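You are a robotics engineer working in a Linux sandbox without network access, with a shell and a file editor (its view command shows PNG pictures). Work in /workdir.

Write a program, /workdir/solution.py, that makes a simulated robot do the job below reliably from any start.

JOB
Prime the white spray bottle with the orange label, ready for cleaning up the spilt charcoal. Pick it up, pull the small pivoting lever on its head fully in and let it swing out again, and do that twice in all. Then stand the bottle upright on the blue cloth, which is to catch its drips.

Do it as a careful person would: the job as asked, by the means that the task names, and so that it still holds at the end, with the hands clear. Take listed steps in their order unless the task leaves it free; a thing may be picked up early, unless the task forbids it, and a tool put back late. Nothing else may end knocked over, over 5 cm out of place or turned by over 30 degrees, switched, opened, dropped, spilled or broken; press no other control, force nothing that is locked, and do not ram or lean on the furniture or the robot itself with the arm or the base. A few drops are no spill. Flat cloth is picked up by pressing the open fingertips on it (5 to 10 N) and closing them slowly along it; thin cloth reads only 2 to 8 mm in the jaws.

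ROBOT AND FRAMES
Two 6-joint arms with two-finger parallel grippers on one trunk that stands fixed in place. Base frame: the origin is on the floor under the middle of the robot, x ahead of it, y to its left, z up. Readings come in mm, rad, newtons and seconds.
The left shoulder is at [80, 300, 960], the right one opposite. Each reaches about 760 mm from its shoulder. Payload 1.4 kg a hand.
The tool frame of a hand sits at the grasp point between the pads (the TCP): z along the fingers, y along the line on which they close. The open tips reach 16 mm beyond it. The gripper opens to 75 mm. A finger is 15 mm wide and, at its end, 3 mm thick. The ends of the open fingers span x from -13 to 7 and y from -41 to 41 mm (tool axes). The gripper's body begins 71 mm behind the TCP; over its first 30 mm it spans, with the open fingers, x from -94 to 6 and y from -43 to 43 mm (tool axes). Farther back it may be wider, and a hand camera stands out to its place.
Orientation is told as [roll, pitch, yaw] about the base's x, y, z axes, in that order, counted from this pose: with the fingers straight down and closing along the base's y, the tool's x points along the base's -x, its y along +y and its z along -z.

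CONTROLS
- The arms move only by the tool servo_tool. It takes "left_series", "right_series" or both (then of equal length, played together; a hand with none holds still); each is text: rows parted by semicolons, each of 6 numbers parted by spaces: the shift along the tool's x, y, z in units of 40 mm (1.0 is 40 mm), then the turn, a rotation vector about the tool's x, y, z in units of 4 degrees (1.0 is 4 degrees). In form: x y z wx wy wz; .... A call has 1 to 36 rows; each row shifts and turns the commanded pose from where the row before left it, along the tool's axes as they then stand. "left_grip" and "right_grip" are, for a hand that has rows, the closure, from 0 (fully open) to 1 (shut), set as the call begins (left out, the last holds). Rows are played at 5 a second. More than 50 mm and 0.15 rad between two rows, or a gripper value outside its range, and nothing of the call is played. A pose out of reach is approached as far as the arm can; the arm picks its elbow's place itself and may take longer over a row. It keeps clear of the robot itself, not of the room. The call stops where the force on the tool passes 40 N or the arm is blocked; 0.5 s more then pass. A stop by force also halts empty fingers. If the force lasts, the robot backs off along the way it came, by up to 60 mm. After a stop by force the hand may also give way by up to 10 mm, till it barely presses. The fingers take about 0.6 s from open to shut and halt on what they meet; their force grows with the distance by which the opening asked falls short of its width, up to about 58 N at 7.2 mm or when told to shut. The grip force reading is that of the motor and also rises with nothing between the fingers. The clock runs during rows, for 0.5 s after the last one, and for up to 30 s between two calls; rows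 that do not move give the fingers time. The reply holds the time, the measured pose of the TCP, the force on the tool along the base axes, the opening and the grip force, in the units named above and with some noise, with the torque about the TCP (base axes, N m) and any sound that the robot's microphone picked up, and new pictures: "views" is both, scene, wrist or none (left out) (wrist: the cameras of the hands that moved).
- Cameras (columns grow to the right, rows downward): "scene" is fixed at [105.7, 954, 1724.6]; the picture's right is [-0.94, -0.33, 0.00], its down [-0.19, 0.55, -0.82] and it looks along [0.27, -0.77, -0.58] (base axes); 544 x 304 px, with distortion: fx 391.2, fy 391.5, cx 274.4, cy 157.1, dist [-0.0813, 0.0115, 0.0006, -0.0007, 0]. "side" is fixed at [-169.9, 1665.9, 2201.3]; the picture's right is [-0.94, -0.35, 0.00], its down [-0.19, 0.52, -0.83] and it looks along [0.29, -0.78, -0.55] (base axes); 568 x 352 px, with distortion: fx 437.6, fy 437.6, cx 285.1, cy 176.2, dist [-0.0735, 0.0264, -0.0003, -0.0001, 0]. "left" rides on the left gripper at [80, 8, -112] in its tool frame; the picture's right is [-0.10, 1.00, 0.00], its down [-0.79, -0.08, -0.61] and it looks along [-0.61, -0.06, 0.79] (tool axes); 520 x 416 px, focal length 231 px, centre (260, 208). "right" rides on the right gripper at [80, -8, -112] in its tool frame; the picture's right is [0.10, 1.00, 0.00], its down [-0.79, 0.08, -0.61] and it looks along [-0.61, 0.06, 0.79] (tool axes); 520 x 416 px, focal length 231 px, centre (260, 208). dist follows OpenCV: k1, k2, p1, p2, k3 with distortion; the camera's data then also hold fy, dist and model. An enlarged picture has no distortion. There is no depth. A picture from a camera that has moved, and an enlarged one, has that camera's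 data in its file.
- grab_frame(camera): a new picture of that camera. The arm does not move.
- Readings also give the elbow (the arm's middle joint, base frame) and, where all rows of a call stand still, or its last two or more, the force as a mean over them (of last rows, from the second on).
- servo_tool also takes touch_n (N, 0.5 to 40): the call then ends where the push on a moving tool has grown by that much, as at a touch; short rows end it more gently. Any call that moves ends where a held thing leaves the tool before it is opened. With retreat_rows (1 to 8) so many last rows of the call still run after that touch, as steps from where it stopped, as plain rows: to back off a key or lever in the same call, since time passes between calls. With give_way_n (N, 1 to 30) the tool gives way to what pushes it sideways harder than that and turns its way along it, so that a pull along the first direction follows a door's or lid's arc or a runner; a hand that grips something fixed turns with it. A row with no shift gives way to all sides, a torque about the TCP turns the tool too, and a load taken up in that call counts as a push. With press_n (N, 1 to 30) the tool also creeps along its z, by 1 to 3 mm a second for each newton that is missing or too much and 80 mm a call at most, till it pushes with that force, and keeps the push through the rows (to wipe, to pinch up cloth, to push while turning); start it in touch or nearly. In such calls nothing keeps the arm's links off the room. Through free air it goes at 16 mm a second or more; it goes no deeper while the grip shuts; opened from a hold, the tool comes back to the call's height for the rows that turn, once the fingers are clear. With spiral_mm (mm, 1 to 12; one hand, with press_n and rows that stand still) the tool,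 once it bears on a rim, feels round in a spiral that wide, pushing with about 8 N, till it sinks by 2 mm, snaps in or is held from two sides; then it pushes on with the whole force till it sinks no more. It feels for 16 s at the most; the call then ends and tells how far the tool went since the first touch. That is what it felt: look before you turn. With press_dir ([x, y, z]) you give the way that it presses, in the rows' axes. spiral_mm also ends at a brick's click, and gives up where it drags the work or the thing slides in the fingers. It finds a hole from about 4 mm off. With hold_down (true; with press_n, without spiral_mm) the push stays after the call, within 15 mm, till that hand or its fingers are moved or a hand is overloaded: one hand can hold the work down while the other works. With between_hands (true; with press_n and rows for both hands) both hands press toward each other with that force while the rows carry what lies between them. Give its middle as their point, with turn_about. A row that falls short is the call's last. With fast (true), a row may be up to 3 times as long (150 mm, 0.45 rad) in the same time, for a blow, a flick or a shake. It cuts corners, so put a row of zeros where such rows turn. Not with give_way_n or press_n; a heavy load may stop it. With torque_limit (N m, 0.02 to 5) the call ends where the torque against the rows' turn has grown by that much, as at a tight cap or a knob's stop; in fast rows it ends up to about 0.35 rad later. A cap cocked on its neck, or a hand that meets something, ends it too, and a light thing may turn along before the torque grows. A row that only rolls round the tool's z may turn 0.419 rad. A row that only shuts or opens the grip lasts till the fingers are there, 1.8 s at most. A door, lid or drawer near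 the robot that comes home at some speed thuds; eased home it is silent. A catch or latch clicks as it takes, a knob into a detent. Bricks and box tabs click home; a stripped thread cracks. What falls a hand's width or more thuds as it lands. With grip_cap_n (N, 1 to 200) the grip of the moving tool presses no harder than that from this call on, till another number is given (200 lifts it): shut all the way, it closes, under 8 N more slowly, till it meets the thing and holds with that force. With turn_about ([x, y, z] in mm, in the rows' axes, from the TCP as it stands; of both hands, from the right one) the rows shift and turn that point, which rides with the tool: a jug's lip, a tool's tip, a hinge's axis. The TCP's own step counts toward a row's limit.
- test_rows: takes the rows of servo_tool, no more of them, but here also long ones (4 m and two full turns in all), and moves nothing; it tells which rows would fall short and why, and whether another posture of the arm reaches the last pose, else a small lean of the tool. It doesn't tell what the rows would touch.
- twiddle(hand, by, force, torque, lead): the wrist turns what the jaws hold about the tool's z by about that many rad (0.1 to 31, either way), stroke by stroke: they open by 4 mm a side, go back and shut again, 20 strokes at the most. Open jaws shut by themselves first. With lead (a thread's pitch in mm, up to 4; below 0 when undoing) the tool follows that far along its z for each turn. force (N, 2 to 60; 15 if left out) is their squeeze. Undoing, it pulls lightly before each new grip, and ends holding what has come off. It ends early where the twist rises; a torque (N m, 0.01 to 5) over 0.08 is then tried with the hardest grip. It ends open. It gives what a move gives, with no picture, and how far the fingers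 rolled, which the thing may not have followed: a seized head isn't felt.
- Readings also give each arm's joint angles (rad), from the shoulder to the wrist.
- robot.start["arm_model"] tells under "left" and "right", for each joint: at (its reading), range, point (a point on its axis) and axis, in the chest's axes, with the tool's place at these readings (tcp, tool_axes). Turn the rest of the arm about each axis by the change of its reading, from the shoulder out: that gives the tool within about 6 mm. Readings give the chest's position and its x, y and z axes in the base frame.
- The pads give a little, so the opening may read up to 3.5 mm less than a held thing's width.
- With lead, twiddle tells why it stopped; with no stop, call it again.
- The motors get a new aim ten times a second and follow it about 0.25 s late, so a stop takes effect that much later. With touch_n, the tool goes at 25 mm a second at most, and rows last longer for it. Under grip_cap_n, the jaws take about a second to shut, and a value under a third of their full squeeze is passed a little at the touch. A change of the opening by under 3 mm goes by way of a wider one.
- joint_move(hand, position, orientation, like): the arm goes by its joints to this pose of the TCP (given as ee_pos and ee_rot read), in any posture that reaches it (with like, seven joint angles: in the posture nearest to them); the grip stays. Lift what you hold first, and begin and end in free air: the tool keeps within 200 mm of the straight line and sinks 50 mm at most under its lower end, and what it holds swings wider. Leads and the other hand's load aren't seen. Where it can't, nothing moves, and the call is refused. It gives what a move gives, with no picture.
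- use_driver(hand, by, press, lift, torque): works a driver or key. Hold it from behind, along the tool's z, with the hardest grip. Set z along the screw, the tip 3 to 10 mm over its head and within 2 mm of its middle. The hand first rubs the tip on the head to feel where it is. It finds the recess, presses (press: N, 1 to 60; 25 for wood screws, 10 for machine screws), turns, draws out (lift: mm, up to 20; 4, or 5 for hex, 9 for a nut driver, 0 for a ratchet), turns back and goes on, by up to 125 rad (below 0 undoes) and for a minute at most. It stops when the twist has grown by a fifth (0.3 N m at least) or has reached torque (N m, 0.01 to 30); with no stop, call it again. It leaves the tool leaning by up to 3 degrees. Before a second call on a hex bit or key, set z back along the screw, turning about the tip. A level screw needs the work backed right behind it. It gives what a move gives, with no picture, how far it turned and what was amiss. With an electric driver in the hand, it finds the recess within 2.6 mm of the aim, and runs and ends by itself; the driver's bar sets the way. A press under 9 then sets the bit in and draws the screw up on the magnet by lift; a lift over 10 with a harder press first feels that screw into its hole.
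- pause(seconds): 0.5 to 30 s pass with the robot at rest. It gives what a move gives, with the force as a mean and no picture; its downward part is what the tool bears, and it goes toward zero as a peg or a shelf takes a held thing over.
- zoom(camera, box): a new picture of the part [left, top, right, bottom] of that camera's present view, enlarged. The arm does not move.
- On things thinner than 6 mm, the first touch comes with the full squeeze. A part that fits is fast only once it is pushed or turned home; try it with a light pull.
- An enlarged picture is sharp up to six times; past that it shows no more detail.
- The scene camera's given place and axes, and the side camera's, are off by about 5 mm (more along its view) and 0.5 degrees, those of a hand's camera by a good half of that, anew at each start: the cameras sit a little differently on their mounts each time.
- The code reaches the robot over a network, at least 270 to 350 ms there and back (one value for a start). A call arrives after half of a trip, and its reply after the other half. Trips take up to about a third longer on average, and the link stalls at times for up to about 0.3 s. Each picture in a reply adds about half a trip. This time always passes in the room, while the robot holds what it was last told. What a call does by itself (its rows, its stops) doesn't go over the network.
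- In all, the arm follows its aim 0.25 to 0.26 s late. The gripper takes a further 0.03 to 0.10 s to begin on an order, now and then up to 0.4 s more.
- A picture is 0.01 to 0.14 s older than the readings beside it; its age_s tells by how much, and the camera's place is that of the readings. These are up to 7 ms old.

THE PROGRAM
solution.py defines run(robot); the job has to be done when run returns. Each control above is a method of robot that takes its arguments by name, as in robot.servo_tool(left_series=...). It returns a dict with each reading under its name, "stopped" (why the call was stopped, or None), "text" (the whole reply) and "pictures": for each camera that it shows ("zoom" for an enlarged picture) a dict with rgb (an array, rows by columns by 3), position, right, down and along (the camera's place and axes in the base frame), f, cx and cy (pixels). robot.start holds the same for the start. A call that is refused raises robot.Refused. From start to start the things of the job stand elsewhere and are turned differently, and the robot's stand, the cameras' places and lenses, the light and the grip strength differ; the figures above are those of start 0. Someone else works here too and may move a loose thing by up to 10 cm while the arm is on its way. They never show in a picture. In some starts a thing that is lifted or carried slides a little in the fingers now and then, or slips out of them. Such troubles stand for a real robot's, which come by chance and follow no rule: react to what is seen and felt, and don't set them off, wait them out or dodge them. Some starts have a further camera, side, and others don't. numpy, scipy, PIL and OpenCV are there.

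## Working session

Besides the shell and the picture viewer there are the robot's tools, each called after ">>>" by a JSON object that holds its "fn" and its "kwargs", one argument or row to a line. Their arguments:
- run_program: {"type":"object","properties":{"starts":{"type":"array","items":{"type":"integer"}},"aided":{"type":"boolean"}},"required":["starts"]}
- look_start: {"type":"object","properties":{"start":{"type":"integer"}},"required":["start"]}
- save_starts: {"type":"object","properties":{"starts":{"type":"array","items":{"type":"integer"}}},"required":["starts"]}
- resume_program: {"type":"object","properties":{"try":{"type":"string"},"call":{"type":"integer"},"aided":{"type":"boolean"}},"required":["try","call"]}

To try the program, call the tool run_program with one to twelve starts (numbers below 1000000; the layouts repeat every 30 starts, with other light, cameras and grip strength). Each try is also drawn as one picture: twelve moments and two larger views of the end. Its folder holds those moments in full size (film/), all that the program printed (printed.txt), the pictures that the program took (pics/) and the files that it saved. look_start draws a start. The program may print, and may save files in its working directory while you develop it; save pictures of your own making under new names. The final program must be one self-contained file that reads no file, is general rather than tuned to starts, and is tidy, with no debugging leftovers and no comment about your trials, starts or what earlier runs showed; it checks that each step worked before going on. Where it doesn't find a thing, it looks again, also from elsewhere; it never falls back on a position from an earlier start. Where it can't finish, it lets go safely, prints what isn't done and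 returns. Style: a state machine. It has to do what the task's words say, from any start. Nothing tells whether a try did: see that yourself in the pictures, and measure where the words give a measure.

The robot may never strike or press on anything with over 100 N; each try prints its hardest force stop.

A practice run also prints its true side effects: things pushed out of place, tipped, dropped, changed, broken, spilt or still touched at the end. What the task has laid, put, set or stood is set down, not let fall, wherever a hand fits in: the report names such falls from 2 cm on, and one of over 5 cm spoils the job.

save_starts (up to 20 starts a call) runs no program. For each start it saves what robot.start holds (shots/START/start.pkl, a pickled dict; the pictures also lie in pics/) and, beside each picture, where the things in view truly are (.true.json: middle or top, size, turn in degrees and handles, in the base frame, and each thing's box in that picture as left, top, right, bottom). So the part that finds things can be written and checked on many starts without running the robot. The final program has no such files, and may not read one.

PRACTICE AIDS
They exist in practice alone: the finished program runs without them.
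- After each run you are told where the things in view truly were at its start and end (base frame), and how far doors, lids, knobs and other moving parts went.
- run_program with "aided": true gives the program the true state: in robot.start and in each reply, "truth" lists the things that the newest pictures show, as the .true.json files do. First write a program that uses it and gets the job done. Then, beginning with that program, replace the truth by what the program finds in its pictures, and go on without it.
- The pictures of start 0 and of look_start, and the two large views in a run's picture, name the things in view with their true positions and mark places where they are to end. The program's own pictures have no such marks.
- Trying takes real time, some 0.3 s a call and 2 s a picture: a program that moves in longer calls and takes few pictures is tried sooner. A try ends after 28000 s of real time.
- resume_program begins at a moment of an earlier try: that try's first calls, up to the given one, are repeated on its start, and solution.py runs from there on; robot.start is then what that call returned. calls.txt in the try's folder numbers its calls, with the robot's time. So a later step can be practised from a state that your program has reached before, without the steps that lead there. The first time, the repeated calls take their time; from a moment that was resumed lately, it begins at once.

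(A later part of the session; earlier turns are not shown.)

>>> {"fn": "run_program", "kwargs": {
  "starts": [3000,3001,3003,3004,3005,3006,3007,3008,3009,3010,3011,3012]
}}

```text
start 3000: the program ran to its end; ended at 88 s after 49 calls; force stops 0; side effects: none; picture: runs/049_start3000/film.png
truly, at the start (base frame, mm): spray bottle middle [583.0, -126.0, 1045.0], turned -152.0 degrees; spray bottle trigger middle [616.0, -109.0, 1135.0], turned to -0.0 degrees (shut 0.0, open 20.0); face cloth middle [572.0, 78.0, 913.0], its own corners [[441.0, 199.0, 913.0], [449.0, -44.0, 914.0], [695.0, -37.0, 913.0], [687.0, 205.0, 914.0]], 100% lying open; pill box's Monday lid middle [422.0, 446.0, 784.0], turned to -0.0 degrees (shut 0.0, open 125.0); pill box's Tuesday lid middle [448.0, 445.0, 784.0], turned to -0.0 degrees (shut 0.0, open 125.0); pill box's Wednesday lid middle [474.0, 443.0, 784.0], turned to -0.0 degrees (shut 0.0, open 125.0); pill box's Thursday lid middle [500.0, 441.0, 784.0], turned to -0.0 degrees (shut 0.0, open 125.0); pill box middle [500.0, 442.0, 771.0], turned -4.0 degrees; pill box's Friday lid middle [526.0, 439.0, 784.0], turned to -0.0 degrees (shut 0.0, open 125.0); pill box's Saturday lid middle [552.0, 437.0, 784.0], turned to -0.0 degrees (shut 0.0, open 125.0); pill box's Sunday lid middle [578.0, 436.0, 784.0], turned to -0.0 degrees (shut 0.0, open 125.0); kitchen scale tare button middle [450.0, 581.0, 779.0], slid to -0.0 (shut 0.0, open 2.0); kitchen scale middle [540.0, 630.0, 769.0], turned -94.0 degrees
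truly, at the end (base frame, mm): spray bottle middle [571.0, 84.0, 1048.0], turned -129.0 degrees; spray bottle trigger middle [594.0, 113.0, 1139.0], turned to -0.0 degrees (shut 0.0, open 20.0); face cloth middle [572.0, 79.0, 913.0], its own corners [[441.0, 199.0, 913.0], [449.0, -43.0, 914.0], [695.0, -37.0, 913.0], [687.0, 205.0, 914.0]], 100% lying open; pill box's Monday lid middle [422.0, 446.0, 784.0], turned to -0.0 degrees (shut 0.0, open 125.0); pill box's Tuesday lid middle [448.0, 445.0, 784.0], turned to -0.0 degrees (shut 0.0, open 125.0); pill box's Wednesday lid middle [474.0, 443.0, 784.0], turned to -0.0 degrees (shut 0.0, open 125.0)
truly, parts that move: spray bottle trigger turns from 0 (shut) to 20 (open) degrees: -0 at the start, -0 to 20 on the way, -0 at the end; pill box's Monday lid turns from 0 (shut) to 125 (open) degrees: -0 at the start, -0 to -0 on the way, -0 at the end; pill box's Tuesday lid turns from 0 (shut) to 125 (open) degrees: -0 at the start, -0 to -0 on the way, -0 at the end; pill box's Wednesday lid turns from 0 (shut) to 125 (open) degrees: -0 at the start, -0 to -0 on the way, -0 at the end; pill box's Thursday lid turns from 0 (shut) to 125 (open) degrees: -0 at the start, -0 to -0 on the way, -0 at the end; pill box's Friday lid turns from 0 (shut) to 125 (open) degrees: -0 at the start, -0 to -0 on the way, -0 at the end; pill box's Saturday lid turns from 0 (shut) to 125 (open) degrees: -0 at the start, -0 to -0 on the way, -0 at the end; pill box's Sunday lid turns from 0 (shut) to 125 (open) degrees: -0 at the start, -0 to -0 on the way, -0 at the end
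Done: the bottle is primed and stands on the cloth.

start 3001: the program ran to its end; ended at 88 s after 49 calls; force stops 0; side effects: none; picture: runs/049_start3001/film.png
truly, at the start (base frame, mm): spray bottle middle [674.0, -135.0, 1045.0], turned -140.0 degrees; spray bottle trigger middle [702.0, -112.0, 1135.0], turned to -0.0 degrees (shut 0.0, open 20.0); face cloth middle [522.0, 178.0, 913.0], its own corners [[391.0, 299.0, 913.0], [399.0, 56.0, 914.0], [645.0, 63.0, 913.0], [637.0, 305.0, 914.0]], 100% lying open; pill box's Monday lid middle [372.0, 546.0, 784.0], turned to -0.0 degrees (shut 0.0, open 125.0); pill box's Tuesday lid middle [398.0, 545.0, 784.0], turned to -0.0 degrees (shut 0.0, open 125.0); pill box's Wednesday lid middle [424.0, 543.0, 784.0], turned to -0.0 degrees (shut 0.0, open 125.0); pill box's Thursday lid middle [450.0, 541.0, 784.0], turned to -0.0 degrees (shut 0.0, open 125.0); pill box's Friday lid middle [476.0, 539.0, 784.0], turned to -0.0 degrees (shut 0.0, open 125.0); pill box middle [450.0, 542.0, 771.0], turned -4.0 degrees; pill box's Saturday lid middle [502.0, 537.0, 784.0], turned to -0.0 degrees (shut 0.0, open 125.0); pill box's Sunday lid middle [528.0, 536.0, 784.0], turned to -0.0 degrees (shut 0.0, open 125.0); top sink unit drawer middle [576.0, 102.0, 779.0], slid to 0.0 (shut 0.0, open 475.0)
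truly, at the end (base frame, mm): spray bottle middle [518.0, 160.0, 1048.0], turned -128.0 degrees; spray bottle trigger middle [540.0, 190.0, 1139.0], turned to -0.0 degrees (shut 0.0, open 20.0); face cloth middle [522.0, 178.0, 913.0], its own corners [[391.0, 299.0, 913.0], [399.0, 56.0, 914.0], [645.0, 63.0, 913.0], [637.0, 305.0, 914.0]], 100% lying open; pill box's Wednesday lid middle [424.0, 543.0, 784.0], turned to -0.0 degrees (shut 0.0, open 125.0); pill box's Thursday lid middle [450.0, 541.0, 784.0], turned to -0.0 degrees (shut 0.0, open 125.0); pill box's Friday lid middle [476.0, 539.0, 784.0], turned to -0.0 degrees (shut 0.0, open 125.0); pill box middle [450.0, 542.0, 771.0], turned -4.0 degrees; pill box's Saturday lid middle [502.0, 537.0, 784.0], turned to -0.0 degrees (shut 0.0, open 125.0)
truly, parts that move: spray bottle trigger turns from 0 (shut) to 20 (open) degrees: -0 at the start, -0 to 20 on the way, -0 at the end; pill box's Monday lid turns from 0 (shut) to 125 (open) degrees: -0 at the start, -0 to -0 on the way, -0 at the end; pill box's Tuesday lid turns from 0 (shut) to 125 (open) degrees: -0 at the start, -0 to -0 on the way, -0 at the end; pill box's Wednesday lid turns from 0 (shut) to 125 (open) degrees: -0 at the start, -0 to -0 on the way, -0 at the end; pill box's Thursday lid turns from 0 (shut) to 125 (open) degrees: -0 at the start, -0 to -0 on the way, -0 at the end; pill box's Friday lid turns from 0 (shut) to 125 (open) degrees: -0 at the start, -0 to -0 on the way, -0 at the end; pill box's Saturday lid turns from 0 (shut) to 125 (open) degrees: -0 at the start, -0 to -0 on the way, -0 at the end; pill box's Sunday lid turns from 0 (shut) to 125 (open) degrees: -0 at the start, -0 to -0 on the way, -0 at the end
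Done: the bottle is primed and stands on the cloth.

start 3003: the program ran to its end; ended at 87 s after 55 calls; force stops 0; side effects: none; picture: runs/049_start3003/film.png
truly, at the start (base frame, mm): spray bottle middle [648.0, -121.0, 1045.0], turned -106.0 degrees; spray bottle trigger middle [658.0, -85.0, 1135.0], turned to -0.0 degrees (shut 0.0, open 20.0); face cloth middle [522.0, 78.0, 913.0], its own corners [[391.0, 199.0, 913.0], [399.0, -44.0, 914.0], [645.0, -37.0, 913.0], [637.0, 205.0, 914.0]], 100% lying open; pill box's Monday lid middle [372.0, 446.0, 784.0], turned to -0.0 degrees (shut 0.0, open 125.0); pill box's Tuesday lid middle [398.0, 445.0, 784.0], turned to -0.0 degrees (shut 0.0, open 125.0); pill box's Wednesday lid middle [424.0, 443.0, 784.0], turned to -0.0 degrees (shut 0.0, open 125.0); pill box's Thursday lid middle [450.0, 441.0, 784.0], turned to -0.0 degrees (shut 0.0, open 125.0); pill box's Friday lid middle [476.0, 439.0, 784.0], turned to -0.0 degrees (shut 0.0, open 125.0); pill box middle [450.0, 442.0, 771.0], turned -4.0 degrees; pill box's Saturday lid middle [502.0, 437.0, 784.0], turned to -0.0 degrees (shut 0.0, open 125.0); kitchen scale tare button middle [400.0, 581.0, 779.0], slid to -0.0 (shut 0.0, open 2.0); kitchen scale middle [490.0, 630.0, 769.0], turned -94.0 degrees
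truly, at the end (base frame, mm): spray bottle middle [532.0, 95.0, 1048.0], turned -109.0 degrees; spray bottle trigger middle [545.0, 130.0, 1139.0], turned to -0.0 degrees (shut 0.0, open 20.0); face cloth middle [522.0, 79.0, 913.0], its own corners [[391.0, 199.0, 913.0], [400.0, -43.0, 914.0], [645.0, -37.0, 913.0], [637.0, 205.0, 914.0]], 100% lying open; pill box's Monday lid middle [372.0, 446.0, 784.0], turned to -0.0 degrees (shut 0.0, open 125.0); pill box's Tuesday lid middle [398.0, 445.0, 784.0], turned to -0.0 degrees (shut 0.0, open 125.0); pill box's Wednesday lid middle [424.0, 443.0, 784.0], turned to -0.0 degrees (shut 0.0, open 125.0); pill box's Thursday lid middle [450.0, 441.0, 784.0], turned to -0.0 degrees (shut 0.0, open 125.0); pill box's Friday lid middle [476.0, 439.0, 784.0], turned to -0.0 degrees (shut 0.0, open 125.0); pill box middle [450.0, 442.0, 771.0], turned -4.0 degrees; pill box's Saturday lid middle [502.0, 437.0, 784.0], turned to -0.0 degrees (shut 0.0, open 125.0); pill box's Sunday lid middle [528.0, 436.0, 784.0], turned to -0.0 degrees (shut 0.0, open 125.0)
truly, parts that move: spray bottle trigger turns from 0 (shut) to 20 (open) degrees: -0 at the start, -0 to 20 on the way, -0 at the end; pill box's Monday lid turns from 0 (shut) to 125 (open) degrees: -0 at the start, -0 to -0 on the way, -0 at the end; pill box's Tuesday lid turns from 0 (shut) to 125 (open) degrees: -0 at the start, -0 to -0 on the way, -0 at the end; pill box's Wednesday lid turns from 0 (shut) to 125 (open) degrees: -0 at the start, -0 to -0 on the way, -0 at the end; pill box's Thursday lid turns from 0 (shut) to 125 (open) degrees: -0 at the start, -0 to -0 on the way, -0 at the end; pill box's Friday lid turns from 0 (shut) to 125 (open)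 degrees: -0 at the start, -0 to -0 on the way, -0 at the end; pill box's Saturday lid turns from 0 (shut) to 125 (open) degrees: -0 at the start, -0 to -0 on the way, -0 at the end; kitchen scale tare button slides from 0 (shut) to 2 (open) mm: -0 at the start, -0 to -0 on the way, -0 at the end
Done: the bottle is primed and stands on the cloth.

start 3004: the program ran to its end; ended at 129 s after 73 calls; force stops 0; side effects: none; picture: runs/049_start3004/film.png
truly, at the start (base frame, mm): spray bottle middle [644.0, -200.0, 1045.0], turned 175.0 degrees; spray bottle trigger middle [681.0, -203.0, 1135.0], turned to -0.0 degrees (shut 0.0, open 20.0); face cloth middle [622.0, 178.0, 913.0], its own corners [[491.0, 299.0, 913.0], [499.0, 56.0, 914.0], [745.0, 63.0, 913.0], [737.0, 305.0, 914.0]], 100% lying open; pill box's Monday lid middle [472.0, 546.0, 784.0], turned to -0.0 degrees (shut 0.0, open 125.0); pill box's Tuesday lid middle [498.0, 545.0, 784.0], turned to -0.0 degrees (shut 0.0, open 125.0); pill box's Wednesday lid middle [524.0, 543.0, 784.0], turned to -0.0 degrees (shut 0.0, open 125.0); pill box middle [550.0, 542.0, 771.0], turned -4.0 degrees; top sink unit drawer middle [676.0, 102.0, 779.0], slid to 0.0 (shut 0.0, open 475.0); kitchen scale tare button middle [500.0, 681.0, 779.0], slid to -0.0 (shut 0.0, open 2.0)
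truly, at the end (base frame, mm): spray bottle middle [616.0, 177.0, 1048.0], turned -169.0 degrees; spray bottle trigger middle [651.0, 185.0, 1139.0], turned to -0.0 degrees (shut 0.0, open 20.0); face cloth middle [622.0, 178.0, 913.0], its own corners [[491.0, 299.0, 913.0], [499.0, 56.0, 914.0], [745.0, 62.0, 913.0], [737.0, 305.0, 914.0]], 100% lying open
truly, parts that move: spray bottle trigger turns from 0 (shut) to 20 (open) degrees: -0 at the start, -0 to 20 on the way, -0 at the end; pill box's Monday lid turns from 0 (shut) to 125 (open) degrees: -0 at the start, -0 to -0 on the way, -0 at the end; pill box's Tuesday lid turns from 0 (shut) to 125 (open) degrees: -0 at the start, -0 to -0 on the way, -0 at the end; pill box's Wednesday lid turns from 0 (shut) to 125 (open) degrees: -0 at the start, -0 to -0 on the way, -0 at the end; top sink unit drawer slides from 0 (shut) to 475 (open) mm: 0 at the start, 0 to 0 on the way, 0 at the end; kitchen scale tare button slides from 0 (shut) to 2 (open) mm: -0 at the start, -0 to -0 on the way, -0 at the end; tap spout turns from 0 (shut) to 60 (open) degrees: 0 at the start, 0 to 0 on the way, 0 at the end
Done: the bottle is primed and stands on the cloth.

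start 3005: the program ran to its end; ended at 130 s after 81 calls; force stops 0; side effects: none; picture: runs/049_start3005/film.png
truly, at the start (base frame, mm): spray bottle middle [539.0, -223.0, 1045.0], turned -174.0 degrees; spray bottle trigger middle [576.0, -219.0, 1135.0], turned to -0.0 degrees (shut 0.0, open 20.0); face cloth middle [672.0, 128.0, 913.0], its own corners [[541.0, 249.0, 913.0], [549.0, 6.0, 914.0], [795.0, 13.0, 913.0], [787.0, 255.0, 914.0]], 100% lying open; pill box's Monday lid middle [522.0, 496.0, 784.0], turned to -0.0 degrees (shut 0.0, open 125.0); pill box's Tuesday lid middle [548.0, 495.0, 784.0], turned to -0.0 degrees (shut 0.0, open 125.0); pill box's Wednesday lid middle [574.0, 493.0, 784.0], turned to -0.0 degrees (shut 0.0, open 125.0); pill box's Thursday lid middle [600.0, 491.0, 784.0], turned to -0.0 degrees (shut 0.0, open 125.0); pill box middle [600.0, 492.0, 771.0], turned -4.0 degrees; pill box's Friday lid middle [626.0, 489.0, 784.0], turned to -0.0 degrees (shut 0.0, open 125.0); pill box's Saturday lid middle [652.0, 487.0, 784.0], turned to -0.0 degrees (shut 0.0, open 125.0); pill box's Sunday lid middle [678.0, 486.0, 784.0], turned to -0.0 degrees (shut 0.0, open 125.0); top sink unit drawer middle [726.0, 52.0, 779.0], slid to 0.0 (shut 0.0, open 475.0)
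truly, at the end (base frame, mm): spray bottle middle [673.0, 135.0, 1048.0], turned 139.0 degrees; spray bottle trigger middle [703.0, 115.0, 1139.0], turned to -0.0 degrees (shut 0.0, open 20.0); face cloth middle [672.0, 128.0, 913.0], its own corners [[541.0, 249.0, 913.0], [549.0, 6.0, 914.0], [795.0, 13.0, 913.0], [787.0, 255.0, 914.0]], 100% lying open
truly, parts that move: spray bottle trigger turns from 0 (shut) to 20 (open) degrees: -0 at the start, -0 to 20 on the way, -0 at the end; pill box's Monday lid turns from 0 (shut) to 125 (open) degrees: -0 at the start, -0 to -0 on the way, -0 at the end; pill box's Tuesday lid turns from 0 (shut) to 125 (open) degrees: -0 at the start, -0 to -0 on the way, -0 at the end; pill box's Wednesday lid turns from 0 (shut) to 125 (open) degrees: -0 at the start, -0 to -0 on the way, -0 at the end; pill box's Thursday lid turns from 0 (shut) to 125 (open) degrees: -0 at the start, -0 to -0 on the way, -0 at the end; pill box's Friday lid turns from 0 (shut) to 125 (open) degrees: -0 at the start, -0 to -0 on the way, -0 at the end; pill box's Saturday lid turns from 0 (shut) to 125 (open) degrees: -0 at the start, -0 to -0 on the way, -0 at the end; pill box's Sunday lid turns from 0 (shut) to 125 (open) degrees: -0 at the start, -0 to -0 on the way, -0 at the end
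Done: the bottle is primed and stands on the cloth.

start 3006: the program ran to its end; ended at 87 s after 53 calls; force stops 0; side effects: none; picture: runs/049_start3006/film.png
truly, at the start (base frame, mm): spray bottle middle [411.0, -227.0, 1045.0], turned 156.0 degrees; spray bottle trigger middle [445.0, -242.0, 1135.0], turned to -0.0 degrees (shut 0.0, open 20.0); face cloth middle [522.0, 128.0, 913.0], its own corners [[391.0, 249.0, 913.0], [399.0, 6.0, 914.0], [645.0, 13.0, 913.0], [637.0, 255.0, 914.0]], 100% lying open; pill box's Monday lid middle [372.0, 496.0, 784.0], turned to -0.0 degrees (shut 0.0, open 125.0); pill box's Tuesday lid middle [398.0, 495.0, 784.0], turned to -0.0 degrees (shut 0.0, open 125.0); pill box's Wednesday lid middle [424.0, 493.0, 784.0], turned to -0.0 degrees (shut 0.0, open 125.0); pill box's Thursday lid middle [450.0, 491.0, 784.0], turned to -0.0 degrees (shut 0.0, open 125.0); pill box's Friday lid middle [476.0, 489.0, 784.0], turned to -0.0 degrees (shut 0.0, open 125.0); pill box middle [450.0, 492.0, 771.0], turned -4.0 degrees; pill box's Saturday lid middle [502.0, 487.0, 784.0], turned to -0.0 degrees (shut 0.0, open 125.0); pill box's Sunday lid middle [528.0, 486.0, 784.0], turned to -0.0 degrees (shut 0.0, open 125.0); kitchen scale tare button middle [400.0, 631.0, 779.0], slid to -0.0 (shut 0.0, open 2.0); top sink unit drawer middle [576.0, 52.0, 779.0], slid to 0.0 (shut 0.0, open 475.0)
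truly, at the end (base frame, mm): spray bottle middle [524.0, 132.0, 1048.0], turned -111.0 degrees; spray bottle trigger middle [537.0, 166.0, 1139.0], turned to -0.0 degrees (shut 0.0, open 20.0); face cloth middle [522.0, 129.0, 913.0], its own corners [[391.0, 250.0, 913.0], [400.0, 7.0, 914.0], [645.0, 13.0, 913.0], [637.0, 255.0, 914.0]], 100% lying open; pill box's Monday lid middle [372.0, 496.0, 784.0], turned to -0.0 degrees (shut 0.0, open 125.0); pill box's Tuesday lid middle [398.0, 495.0, 784.0], turned to -0.0 degrees (shut 0.0, open 125.0); pill box's Wednesday lid middle [424.0, 493.0, 784.0], turned to -0.0 degrees (shut 0.0, open 125.0); pill box's Thursday lid middle [450.0, 491.0, 784.0], turned to -0.0 degrees (shut 0.0, open 125.0); pill box's Friday lid middle [476.0, 489.0, 784.0], turned to -0.0 degrees (shut 0.0, open 125.0); pill box middle [450.0, 492.0, 771.0], turned -4.0 degrees
truly, parts that move: spray bottle trigger turns from 0 (shut) to 20 (open) degrees: -0 at the start, -0 to 20 on the way, -0 at the end; pill box's Monday lid turns from 0 (shut) to 125 (open) degrees: -0 at the start, -0 to -0 on the way, -0 at the end; pill box's Tuesday lid turns from 0 (shut) to 125 (open) degrees: -0 at the start, -0 to -0 on the way, -0 at the end; pill box's Wednesday lid turns from 0 (shut) to 125 (open) degrees: -0 at the start, -0 to -0 on the way, -0 at the end; pill box's Thursday lid turns from 0 (shut) to 125 (open) degrees: -0 at the start, -0 to -0 on the way, -0 at the end; pill box's Friday lid turns from 0 (shut) to 125 (open) degrees: -0 at the start, -0 to -0 on the way, -0 at the end; pill box's Saturday lid turns from 0 (shut) to 125 (open) degrees: -0 at the start, -0 to -0 on the way, -0 at the end; pill box's Sunday lid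 turns from 0 (shut) to 125 (open) degrees: -0 at the start, -0 to -0 on the way, -0 at the end
Done: the bottle is primed and stands on the cloth.

start 3007: the program ran to its end; ended at 88 s after 55 calls; force stops 0; side effects: none; picture: runs/049_start3007/film.png
truly, at the start (base frame, mm): spray bottle middle [613.0, -88.0, 1045.0], turned -144.0 degrees; spray bottle trigger middle [643.0, -66.0, 1135.0], turned to -0.0 degrees (shut 0.0, open 20.0); face cloth middle [572.0, 128.0, 913.0], its own corners [[441.0, 249.0, 913.0], [449.0, 6.0, 914.0], [695.0, 13.0, 913.0], [687.0, 255.0, 914.0]], 100% lying open; pill box's Monday lid middle [422.0, 496.0, 784.0], turned to -0.0 degrees (shut 0.0, open 125.0); pill box's Tuesday lid middle [448.0, 495.0, 784.0], turned to -0.0 degrees (shut 0.0, open 125.0); pill box's Wednesday lid middle [474.0, 493.0, 784.0], turned to -0.0 degrees (shut 0.0, open 125.0); pill box's Thursday lid middle [500.0, 491.0, 784.0], turned to -0.0 degrees (shut 0.0, open 125.0); pill box middle [500.0, 492.0, 771.0], turned -4.0 degrees; pill box's Friday lid middle [526.0, 489.0, 784.0], turned to -0.0 degrees (shut 0.0, open 125.0); pill box's Saturday lid middle [552.0, 487.0, 784.0], turned to -0.0 degrees (shut 0.0, open 125.0); pill box's Sunday lid middle [578.0, 486.0, 784.0], turned to -0.0 degrees (shut 0.0, open 125.0); kitchen scale tare button middle [450.0, 631.0, 779.0], slid to -0.0 (shut 0.0, open 2.0); top sink unit drawer middle [626.0, 52.0, 779.0], slid to 0.0 (shut 0.0, open 475.0)
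truly, at the end (base frame, mm): spray bottle middle [566.0, 125.0, 1049.0], turned -141.0 degrees; spray bottle trigger middle [592.0, 148.0, 1140.0], turned to -0.0 degrees (shut 0.0, open 20.0); face cloth middle [572.0, 128.0, 913.0], its own corners [[441.0, 249.0, 913.0], [449.0, 6.0, 914.0], [695.0, 13.0, 913.0], [687.0, 255.0, 914.0]], 100% lying open; pill box's Monday lid middle [422.0, 496.0, 784.0], turned to -0.0 degrees (shut 0.0, open 125.0); pill box's Tuesday lid middle [448.0, 495.0, 784.0], turned to -0.0 degrees (shut 0.0, open 125.0); pill box's Wednesday lid middle [474.0, 493.0, 784.0], turned to -0.0 degrees (shut 0.0, open 125.0)
truly, parts that move: spray bottle trigger turns from 0 (shut) to 20 (open) degrees: -0 at the start, -0 to 20 on the way, -0 at the end; pill box's Monday lid turns from 0 (shut) to 125 (open) degrees: -0 at the start, -0 to -0 on the way, -0 at the end; pill box's Tuesday lid turns from 0 (shut) to 125 (open) degrees: -0 at the start, -0 to -0 on the way, -0 at the end; pill box's Wednesday lid turns from 0 (shut) to 125 (open) degrees: -0 at the start, -0 to -0 on the way, -0 at the end; pill box's Thursday lid turns from 0 (shut) to 125 (open) degrees: -0 at the start, -0 to -0 on the way, -0 at the end; pill box's Friday lid turns from 0 (shut) to 125 (open) degrees: -0 at the start, -0 to -0 on the way, -0 at the end; pill box's Saturday lid turns from 0 (shut) to 125 (open) degrees: -0 at the start, -0 to -0 on the way, -0 at the end; pill box's Sunday lid turns from 0 (shut) to 125 (open) degrees: -0 at the start, -0 to -0 on the way, -0 at the end
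Done: the bottle is primed and stands on the cloth.

start 3008: the program ran to its end; ended at 90 s after 55 calls; force stops 0; side effects: none; picture: runs/049_start3008/film.png
truly, at the start (base frame, mm): spray bottle middle [442.0, -65.0, 1045.0], turned 25.0 degrees; spray bottle trigger middle [408.0, -80.0, 1135.0], turned to -0.0 degrees (shut 0.0, open 20.0); face cloth middle [572.0, 178.0, 913.0], its own corners [[441.0, 299.0, 913.0], [449.0, 56.0, 914.0], [695.0, 63.0, 913.0], [687.0, 305.0, 914.0]], 100% lying open; pill box's Monday lid middle [422.0, 546.0, 784.0], turned to -0.0 degrees (shut 0.0, open 125.0); pill box's Tuesday lid middle [448.0, 545.0, 784.0], turned to -0.0 degrees (shut 0.0, open 125.0); pill box's Wednesday lid middle [474.0, 543.0, 784.0], turned to -0.0 degrees (shut 0.0, open 125.0); pill box's Thursday lid middle [500.0, 541.0, 784.0], turned to -0.0 degrees (shut 0.0, open 125.0); pill box middle [500.0, 542.0, 771.0], turned -4.0 degrees; pill box's Friday lid middle [526.0, 539.0, 784.0], turned to -0.0 degrees (shut 0.0, open 125.0); pill box's Saturday lid middle [552.0, 537.0, 784.0], turned to -0.0 degrees (shut 0.0, open 125.0); pill box's Sunday lid middle [578.0, 536.0, 784.0], turned to -0.0 degrees (shut 0.0, open 125.0); top sink unit drawer middle [626.0, 102.0, 779.0], slid to 0.0 (shut 0.0, open 475.0)
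truly, at the end (base frame, mm): spray bottle middle [536.0, 144.0, 1048.0], turned 50.0 degrees; spray bottle trigger middle [513.0, 115.0, 1139.0], turned to -0.0 degrees (shut 0.0, open 20.0); face cloth middle [572.0, 178.0, 913.0], its own corners [[441.0, 299.0, 913.0], [449.0, 56.0, 914.0], [695.0, 62.0, 913.0], [687.0, 305.0, 914.0]], 100% lying open; pill box's Monday lid middle [422.0, 546.0, 784.0], turned to -0.0 degrees (shut 0.0, open 125.0); pill box's Tuesday lid middle [448.0, 545.0, 784.0], turned to -0.0 degrees (shut 0.0, open 125.0)
truly, parts that move: spray bottle trigger turns from 0 (shut) to 20 (open) degrees: -0 at the start, -0 to 20 on the way, -0 at the end; pill box's Monday lid turns from 0 (shut) to 125 (open) degrees: -0 at the start, -0 to -0 on the way, -0 at the end; pill box's Tuesday lid turns from 0 (shut) to 125 (open) degrees: -0 at the start, -0 to -0 on the way, -0 at the end; pill box's Wednesday lid turns from 0 (shut) to 125 (open) degrees: -0 at the start, -0 to -0 on the way, -0 at the end; pill box's Thursday lid turns from 0 (shut) to 125 (open) degrees: -0 at the start, -0 to -0 on the way, -0 at the end; pill box's Friday lid turns from 0 (shut) to 125 (open) degrees: -0 at the start, -0 to -0 on the way, -0 at the end; pill box's Saturday lid turns from 0 (shut) to 125 (open) degrees: -0 at the start, -0 to -0 on the way, -0 at the end; pill box's Sunday lid turns from 0 (shut) to 125 (open) degrees: -0 at the start, -0 to -0 on the way, -0 at the end
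Done: the bottle is primed and stands on the cloth.

start 3009: the program ran to its end; ended at 106 s after 71 calls; force stops 0; side effects: none; picture: runs/049_start3009/film.png
truly, at the start (base frame, mm): spray bottle middle [613.0, -77.0, 1045.0], turned -123.0 degrees; spray bottle trigger middle [633.0, -46.0, 1135.0], turned to -0.0 degrees (shut 0.0, open 20.0); face cloth middle [522.0, 128.0, 913.0], its own corners [[391.0, 249.0, 913.0], [399.0, 6.0, 914.0], [645.0, 13.0, 913.0], [637.0, 255.0, 914.0]], 100% lying open; pill box's Monday lid middle [372.0, 496.0, 784.0], turned to -0.0 degrees (shut 0.0, open 125.0); pill box's Tuesday lid middle [398.0, 495.0, 784.0], turned to -0.0 degrees (shut 0.0, open 125.0); pill box's Wednesday lid middle [424.0, 493.0, 784.0], turned to -0.0 degrees (shut 0.0, open 125.0); pill box's Thursday lid middle [450.0, 491.0, 784.0], turned to -0.0 degrees (shut 0.0, open 125.0); pill box's Friday lid middle [476.0, 489.0, 784.0], turned to -0.0 degrees (shut 0.0, open 125.0); pill box middle [450.0, 492.0, 771.0], turned -4.0 degrees; pill box's Saturday lid middle [502.0, 487.0, 784.0], turned to -0.0 degrees (shut 0.0, open 125.0); pill box's Sunday lid middle [528.0, 486.0, 784.0], turned to -0.0 degrees (shut 0.0, open 125.0); kitchen scale tare button middle [400.0, 631.0, 779.0], slid to -0.0 (shut 0.0, open 2.0); top sink unit drawer middle [576.0, 52.0, 779.0], slid to 0.0 (shut 0.0, open 475.0)
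truly, at the end (base frame, mm): spray bottle middle [522.0, 123.0, 1048.0], turned -111.0 degrees; spray bottle trigger middle [533.0, 157.0, 1139.0], turned to -0.0 degrees (shut 0.0, open 20.0); face cloth middle [522.0, 128.0, 913.0], its own corners [[391.0, 249.0, 913.0], [399.0, 6.0, 914.0], [645.0, 12.0, 913.0], [637.0, 255.0, 914.0]], 100% lying open; pill box's Monday lid middle [372.0, 496.0, 784.0], turned to -0.0 degrees (shut 0.0, open 125.0); pill box's Tuesday lid middle [398.0, 495.0, 784.0], turned to -0.0 degrees (shut 0.0, open 125.0); pill box's Wednesday lid middle [424.0, 493.0, 784.0], turned to -0.0 degrees (shut 0.0, open 125.0); pill box's Thursday lid middle [450.0, 491.0, 784.0], turned to -0.0 degrees (shut 0.0, open 125.0); pill box's Friday lid middle [476.0, 489.0, 784.0], turned to -0.0 degrees (shut 0.0, open 125.0); pill box middle [450.0, 492.0, 771.0], turned -4.0 degrees; pill box's Saturday lid middle [502.0, 487.0, 784.0], turned to -0.0 degrees (shut 0.0, open 125.0); pill box's Sunday lid middle [528.0, 486.0, 784.0], turned to -0.0 degrees (shut 0.0, open 125.0)
truly, parts that move: spray bottle trigger turns from 0 (shut) to 20 (open) degrees: -0 at the start, -0 to 20 on the way, -0 at the end; pill box's Monday lid turns from 0 (shut) to 125 (open) degrees: -0 at the start, -0 to -0 on the way, -0 at the end; pill box's Tuesday lid turns from 0 (shut) to 125 (open) degrees: -0 at the start, -0 to -0 on the way, -0 at the end; pill box's Wednesday lid turns from 0 (shut) to 125 (open) degrees: -0 at the start, -0 to -0 on the way, -0 at the end; pill box's Thursday lid turns from 0 (shut) to 125 (open) degrees: -0 at the start, -0 to -0 on the way, -0 at the end; pill box's Friday lid turns from 0 (shut) to 125 (open) degrees: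 -0 at the start, -0 to -0 on the way, -0 at the end; pill box's Saturday lid turns from 0 (shut) to 125 (open) degrees: -0 at the start, -0 to -0 on the way, -0 at the end; pill box's Sunday lid turns from 0 (shut) to 125 (open) degrees: -0 at the start, -0 to -0 on the way, -0 at the end
Done: the bottle is primed and stands on the cloth.

start 3010: the program ran to its end; ended at 92 s after 55 calls; force stops 0; side effects: none; picture: runs/049_start3010/film.png
truly, at the start (base frame, mm): spray bottle middle [575.0, -208.0, 1045.0], turned 29.0 degrees; spray bottle trigger middle [543.0, -226.0, 1135.0], turned to -0.0 degrees (shut 0.0, open 20.0); face cloth middle [572.0, 128.0, 913.0], its own corners [[441.0, 249.0, 913.0], [449.0, 6.0, 914.0], [695.0, 13.0, 913.0], [687.0, 255.0, 914.0]], 100% lying open; pill box's Monday lid middle [422.0, 496.0, 784.0], turned to -0.0 degrees (shut 0.0, open 125.0); pill box's Tuesday lid middle [448.0, 495.0, 784.0], turned to -0.0 degrees (shut 0.0, open 125.0); pill box's Wednesday lid middle [474.0, 493.0, 784.0], turned to -0.0 degrees (shut 0.0, open 125.0); pill box's Thursday lid middle [500.0, 491.0, 784.0], turned to -0.0 degrees (shut 0.0, open 125.0); pill box middle [500.0, 492.0, 771.0], turned -4.0 degrees; pill box's Friday lid middle [526.0, 489.0, 784.0], turned to -0.0 degrees (shut 0.0, open 125.0); pill box's Saturday lid middle [552.0, 487.0, 784.0], turned to -0.0 degrees (shut 0.0, open 125.0); pill box's Sunday lid middle [578.0, 486.0, 784.0], turned to -0.0 degrees (shut 0.0, open 125.0); kitchen scale tare button middle [450.0, 631.0, 779.0], slid to -0.0 (shut 0.0, open 2.0); top sink unit drawer middle [626.0, 52.0, 779.0], slid to 0.0 (shut 0.0, open 475.0)
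truly, at the end (base frame, mm): spray bottle middle [562.0, 121.0, 1048.0], turned 51.0 degrees; spray bottle trigger middle [538.0, 93.0, 1139.0], turned to -0.0 degrees (shut 0.0, open 20.0); face cloth middle [572.0, 128.0, 913.0], its own corners [[441.0, 249.0, 913.0], [449.0, 6.0, 914.0], [695.0, 13.0, 913.0], [687.0, 255.0, 914.0]], 100% lying open; pill box's Monday lid middle [422.0, 496.0, 784.0], turned to -0.0 degrees (shut 0.0, open 125.0); pill box's Tuesday lid middle [448.0, 495.0, 784.0], turned to -0.0 degrees (shut 0.0, open 125.0); pill box's Wednesday lid middle [474.0, 493.0, 784.0], turned to -0.0 degrees (shut 0.0, open 125.0); pill box's Thursday lid middle [500.0, 491.0, 784.0], turned to -0.0 degrees (shut 0.0, open 125.0)
truly, parts that move: spray bottle trigger turns from 0 (shut) to 20 (open) degrees: -0 at the start, -0 to 20 on the way, -0 at the end; pill box's Monday lid turns from 0 (shut) to 125 (open) degrees: -0 at the start, -0 to -0 on the way, -0 at the end; pill box's Tuesday lid turns from 0 (shut) to 125 (open) degrees: -0 at the start, -0 to -0 on the way, -0 at the end; pill box's Wednesday lid turns from 0 (shut) to 125 (open) degrees: -0 at the start, -0 to -0 on the way, -0 at the end; pill box's Thursday lid turns from 0 (shut) to 125 (open) degrees: -0 at the start, -0 to -0 on the way, -0 at the end; pill box's Friday lid turns from 0 (shut) to 125 (open) degrees: -0 at the start, -0 to -0 on the way, -0 at the end; pill box's Saturday lid turns from 0 (shut) to 125 (open) degrees: -0 at the start, -0 to -0 on the way, -0 at the end; pill box's Sunday lid turns from 0 (shut) to 125 (open) degrees: -0 at the start, -0 to -0 on the way, -0 at the end
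Done: the bottle is primed and stands on the cloth.

start 3011: the program ran to its end; ended at 88 s after 51 calls; force stops 0; side effects: none; picture: runs/049_start3011/film.png
truly, at the start (base frame, mm): spray bottle middle [538.0, -137.0, 1045.0], turned -6.0 degrees; spray bottle trigger middle [501.0, -133.0, 1135.0], turned to -0.0 degrees (shut 0.0, open 20.0); face cloth middle [572.0, 78.0, 913.0], its own corners [[441.0, 199.0, 913.0], [449.0, -44.0, 914.0], [695.0, -37.0, 913.0], [687.0, 205.0, 914.0]], 100% lying open; pill box's Monday lid middle [422.0, 446.0, 784.0], turned to -0.0 degrees (shut 0.0, open 125.0); pill box's Tuesday lid middle [448.0, 445.0, 784.0], turned to -0.0 degrees (shut 0.0, open 125.0); pill box's Wednesday lid middle [474.0, 443.0, 784.0], turned to -0.0 degrees (shut 0.0, open 125.0); pill box's Thursday lid middle [500.0, 441.0, 784.0], turned to -0.0 degrees (shut 0.0, open 125.0); pill box middle [500.0, 442.0, 771.0], turned -4.0 degrees; pill box's Friday lid middle [526.0, 439.0, 784.0], turned to -0.0 degrees (shut 0.0, open 125.0); pill box's Saturday lid middle [552.0, 437.0, 784.0], turned to -0.0 degrees (shut 0.0, open 125.0); pill box's Sunday lid middle [578.0, 436.0, 784.0], turned to -0.0 degrees (shut 0.0, open 125.0); kitchen scale tare button middle [450.0, 581.0, 779.0], slid to -0.0 (shut 0.0, open 2.0); kitchen scale middle [540.0, 630.0, 769.0], turned -94.0 degrees; top sink unit drawer middle [626.0, 2.0, 779.0], slid to 0.0 (shut 0.0, open 475.0)
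truly, at the end (base frame, mm): spray bottle middle [578.0, 77.0, 1048.0], turned 49.0 degrees; spray bottle trigger middle [556.0, 47.0, 1139.0], turned to -0.0 degrees (shut 0.0, open 20.0); face cloth middle [572.0, 78.0, 913.0], its own corners [[441.0, 199.0, 913.0], [449.0, -44.0, 914.0], [695.0, -37.0, 913.0], [687.0, 205.0, 914.0]], 100% lying open; pill box's Monday lid middle [422.0, 446.0, 784.0], turned to -0.0 degrees (shut 0.0, open 125.0); pill box's Tuesday lid middle [448.0, 445.0, 784.0], turned to -0.0 degrees (shut 0.0, open 125.0); pill box's Wednesday lid middle [474.0, 443.0, 784.0], turned to -0.0 degrees (shut 0.0, open 125.0); pill box's Thursday lid middle [500.0, 441.0, 784.0], turned to -0.0 degrees (shut 0.0, open 125.0); pill box's Friday lid middle [526.0, 439.0, 784.0], turned to -0.0 degrees (shut 0.0, open 125.0); pill box middle [500.0, 442.0, 771.0], turned -4.0 degrees; pill box's Saturday lid middle [552.0, 437.0, 784.0], turned to -0.0 degrees (shut 0.0, open 125.0)
truly, parts that move: spray bottle trigger turns from 0 (shut) to 20 (open) degrees: -0 at the start, -0 to 20 on the way, -0 at the end; pill box's Monday lid turns from 0 (shut) to 125 (open) degrees: -0 at the start, -0 to -0 on the way, -0 at the end; pill box's Tuesday lid turns from 0 (shut) to 125 (open) degrees: -0 at the start, -0 to -0 on the way, -0 at the end; pill box's Wednesday lid turns from 0 (shut) to 125 (open) degrees: -0 at the start, -0 to -0 on the way, -0 at the end; pill box's Thursday lid turns from 0 (shut) to 125 (open) degrees: -0 at the start, -0 to -0 on the way, -0 at the end; pill box's Friday lid turns from 0 (shut) to 125 (open) degrees: -0 at the start, -0 to -0 on the way, -0 at the end; pill box's Saturday lid turns from 0 (shut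) to 125 (open) degrees: -0 at the start, -0 to -0 on the way, -0 at the end; pill box's Sunday lid turns from 0 (shut) to 125 (open) degrees: -0 at the start, -0 to -0 on the way, -0 at the end
Done: the bottle is primed and stands on the cloth.

start 3012: the program ran to its end; ended at 87 s after 53 calls; force stops 0; side effects: none; picture: runs/049_start3012/film.png
truly, at the start (base frame, mm): spray bottle middle [531.0, -176.0, 1045.0], turned 142.0 degrees; spray bottle trigger middle [560.0, -198.0, 1135.0], turned to -0.0 degrees (shut 0.0, open 20.0); face cloth middle [572.0, 178.0, 913.0], its own corners [[441.0, 299.0, 913.0], [449.0, 56.0, 914.0], [695.0, 63.0, 913.0], [687.0, 305.0, 914.0]], 100% lying open; pill box's Monday lid middle [422.0, 546.0, 784.0], turned to -0.0 degrees (shut 0.0, open 125.0); pill box's Tuesday lid middle [448.0, 545.0, 784.0], turned to -0.0 degrees (shut 0.0, open 125.0); pill box's Wednesday lid middle [474.0, 543.0, 784.0], turned to -0.0 degrees (shut 0.0, open 125.0); pill box's Thursday lid middle [500.0, 541.0, 784.0], turned to -0.0 degrees (shut 0.0, open 125.0); pill box middle [500.0, 542.0, 771.0], turned -4.0 degrees; pill box's Friday lid middle [526.0, 539.0, 784.0], turned to -0.0 degrees (shut 0.0, open 125.0); top sink unit drawer middle [626.0, 102.0, 779.0], slid to 0.0 (shut 0.0, open 475.0)
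truly, at the end (base frame, mm): spray bottle middle [559.0, 183.0, 1048.0], turned 119.0 degrees; spray bottle trigger middle [578.0, 151.0, 1139.0], turned to -0.0 degrees (shut 0.0, open 20.0); face cloth middle [572.0, 178.0, 913.0], its own corners [[441.0, 299.0, 913.0], [449.0, 56.0, 914.0], [695.0, 63.0, 913.0], [687.0, 305.0, 914.0]], 100% lying open
truly, parts that move: spray bottle trigger turns from 0 (shut) to 20 (open) degrees: -0 at the start, -0 to 20 on the way, -0 at the end; pill box's Monday lid turns from 0 (shut) to 125 (open) degrees: -0 at the start, -0 to -0 on the way, -0 at the end; pill box's Tuesday lid turns from 0 (shut) to 125 (open) degrees: -0 at the start, -0 to -0 on the way, -0 at the end; pill box's Wednesday lid turns from 0 (shut) to 125 (open) degrees: -0 at the start, -0 to -0 on the way, -0 at the end; pill box's Thursday lid turns from 0 (shut) to 125 (open) degrees: -0 at the start, -0 to -0 on the way, -0 at the end; pill box's Friday lid turns from 0 (shut) to 125 (open) degrees: -0 at the start, -0 to -0 on the way, -0 at the end; top sink unit drawer slides from 0 (shut) to 475 (open) mm: 0 at the start, 0 to 0 on the way, 0 at the end
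Done: the bottle is primed and stands on the cloth.
```

```bash
cd /workdir; awk '{printf "%s:%s%s ", $1,$2,substr($4,1,1)}' runs/049_start3009/calls.txt; echo; ls runs/049_start3009/pics/*.png | xargs -n1 basename | tr '\n' ' '; python3 - <<'E'
import glob,cv2,numpy as np,os
fs=sorted(f for f in glob.glob('/workdir/runs/049_start3009/pics/*.png') if ('left' in f or 'right' in f) and '000_' not in f)
ims=[]
for f in fs:
    im=cv2.resize(cv2.imread(f)[:300,70:450],(266,210),interpolation=cv2.INTER_AREA); cv2.putText(im,os.path.basename(f)[:-4],(3,16),0,0.55,(255,0,255),2); ims.append(im)
while len(ims)%6: ims.append(ims[0]*0)
cv2.imwrite('/workdir/dev/v.png',np.vstack([np.hstack(ims[i:i+6]) for i in range(0,len(ims),6)]))
E
```

```text
1:2.4s 2:5.7s 3:7.0s 4:10.7s 5:11.1g 6:11.7g 7:12.9z 8:16.9s 9:17.3g 10:19.7s 11:20.1g 12:22.0s 13:22.5g 14:24.0s 15:24.4g 16:26.3s 17:26.8g 18:29.1s 19:34.6s 20:34.9g 21:38.6s 22:39.0g 23:41.1s 24:41.5g 25:43.4s 26:43.8g 27:45.2s 28:45.6g 29:47.4s 30:47.8g 31:49.4s 32:49.7g 33:51.4s 34:51.8g 35:53.1s 36:53.5g 37:55.3s 38:55.6g 39:57.7s 40:58.0g 41:59.4s 42:59.7g 43:61.5s 44:61.9g 45:63.4s 46:63.8g 47:65.5s 48:65.8g 49:67.2s 50:67.6g 51:69.0s 52:69.4g 53:71.5s 54:73.4s 55:73.7g 56:75.9s 57:77.8s 58:78.1g 59:81.2s 60:84.9s 61:85.3g 62:85.9g 63:86.5g 64:93.4s 65:94.7s 66:97.7s 67:100.3s 68:103.6s 69:104.0g 70:104.6g 71:105.7z 
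000_left.png 000_right.png 000_scene.png 000_side.png 007_scene.png 008_side.png 009_zoom.png 012_right.png 014_right.png 017_right.png 019_right.png 021_right.png 026_right.png 028_left.png 031_left.png 033_left.png 035_left.png 038_left.png 040_left.png 042_left.png 045_left.png 047_left.png 049_left.png 052_left.png 054_left.png 056_left.png 059_left.png 061_left.png 063_left.png 067_left.png 071_left.png 075_right.png 076_scene.png 077_side.png 085_scene.png 086_side.png 087_zoom.png 
```

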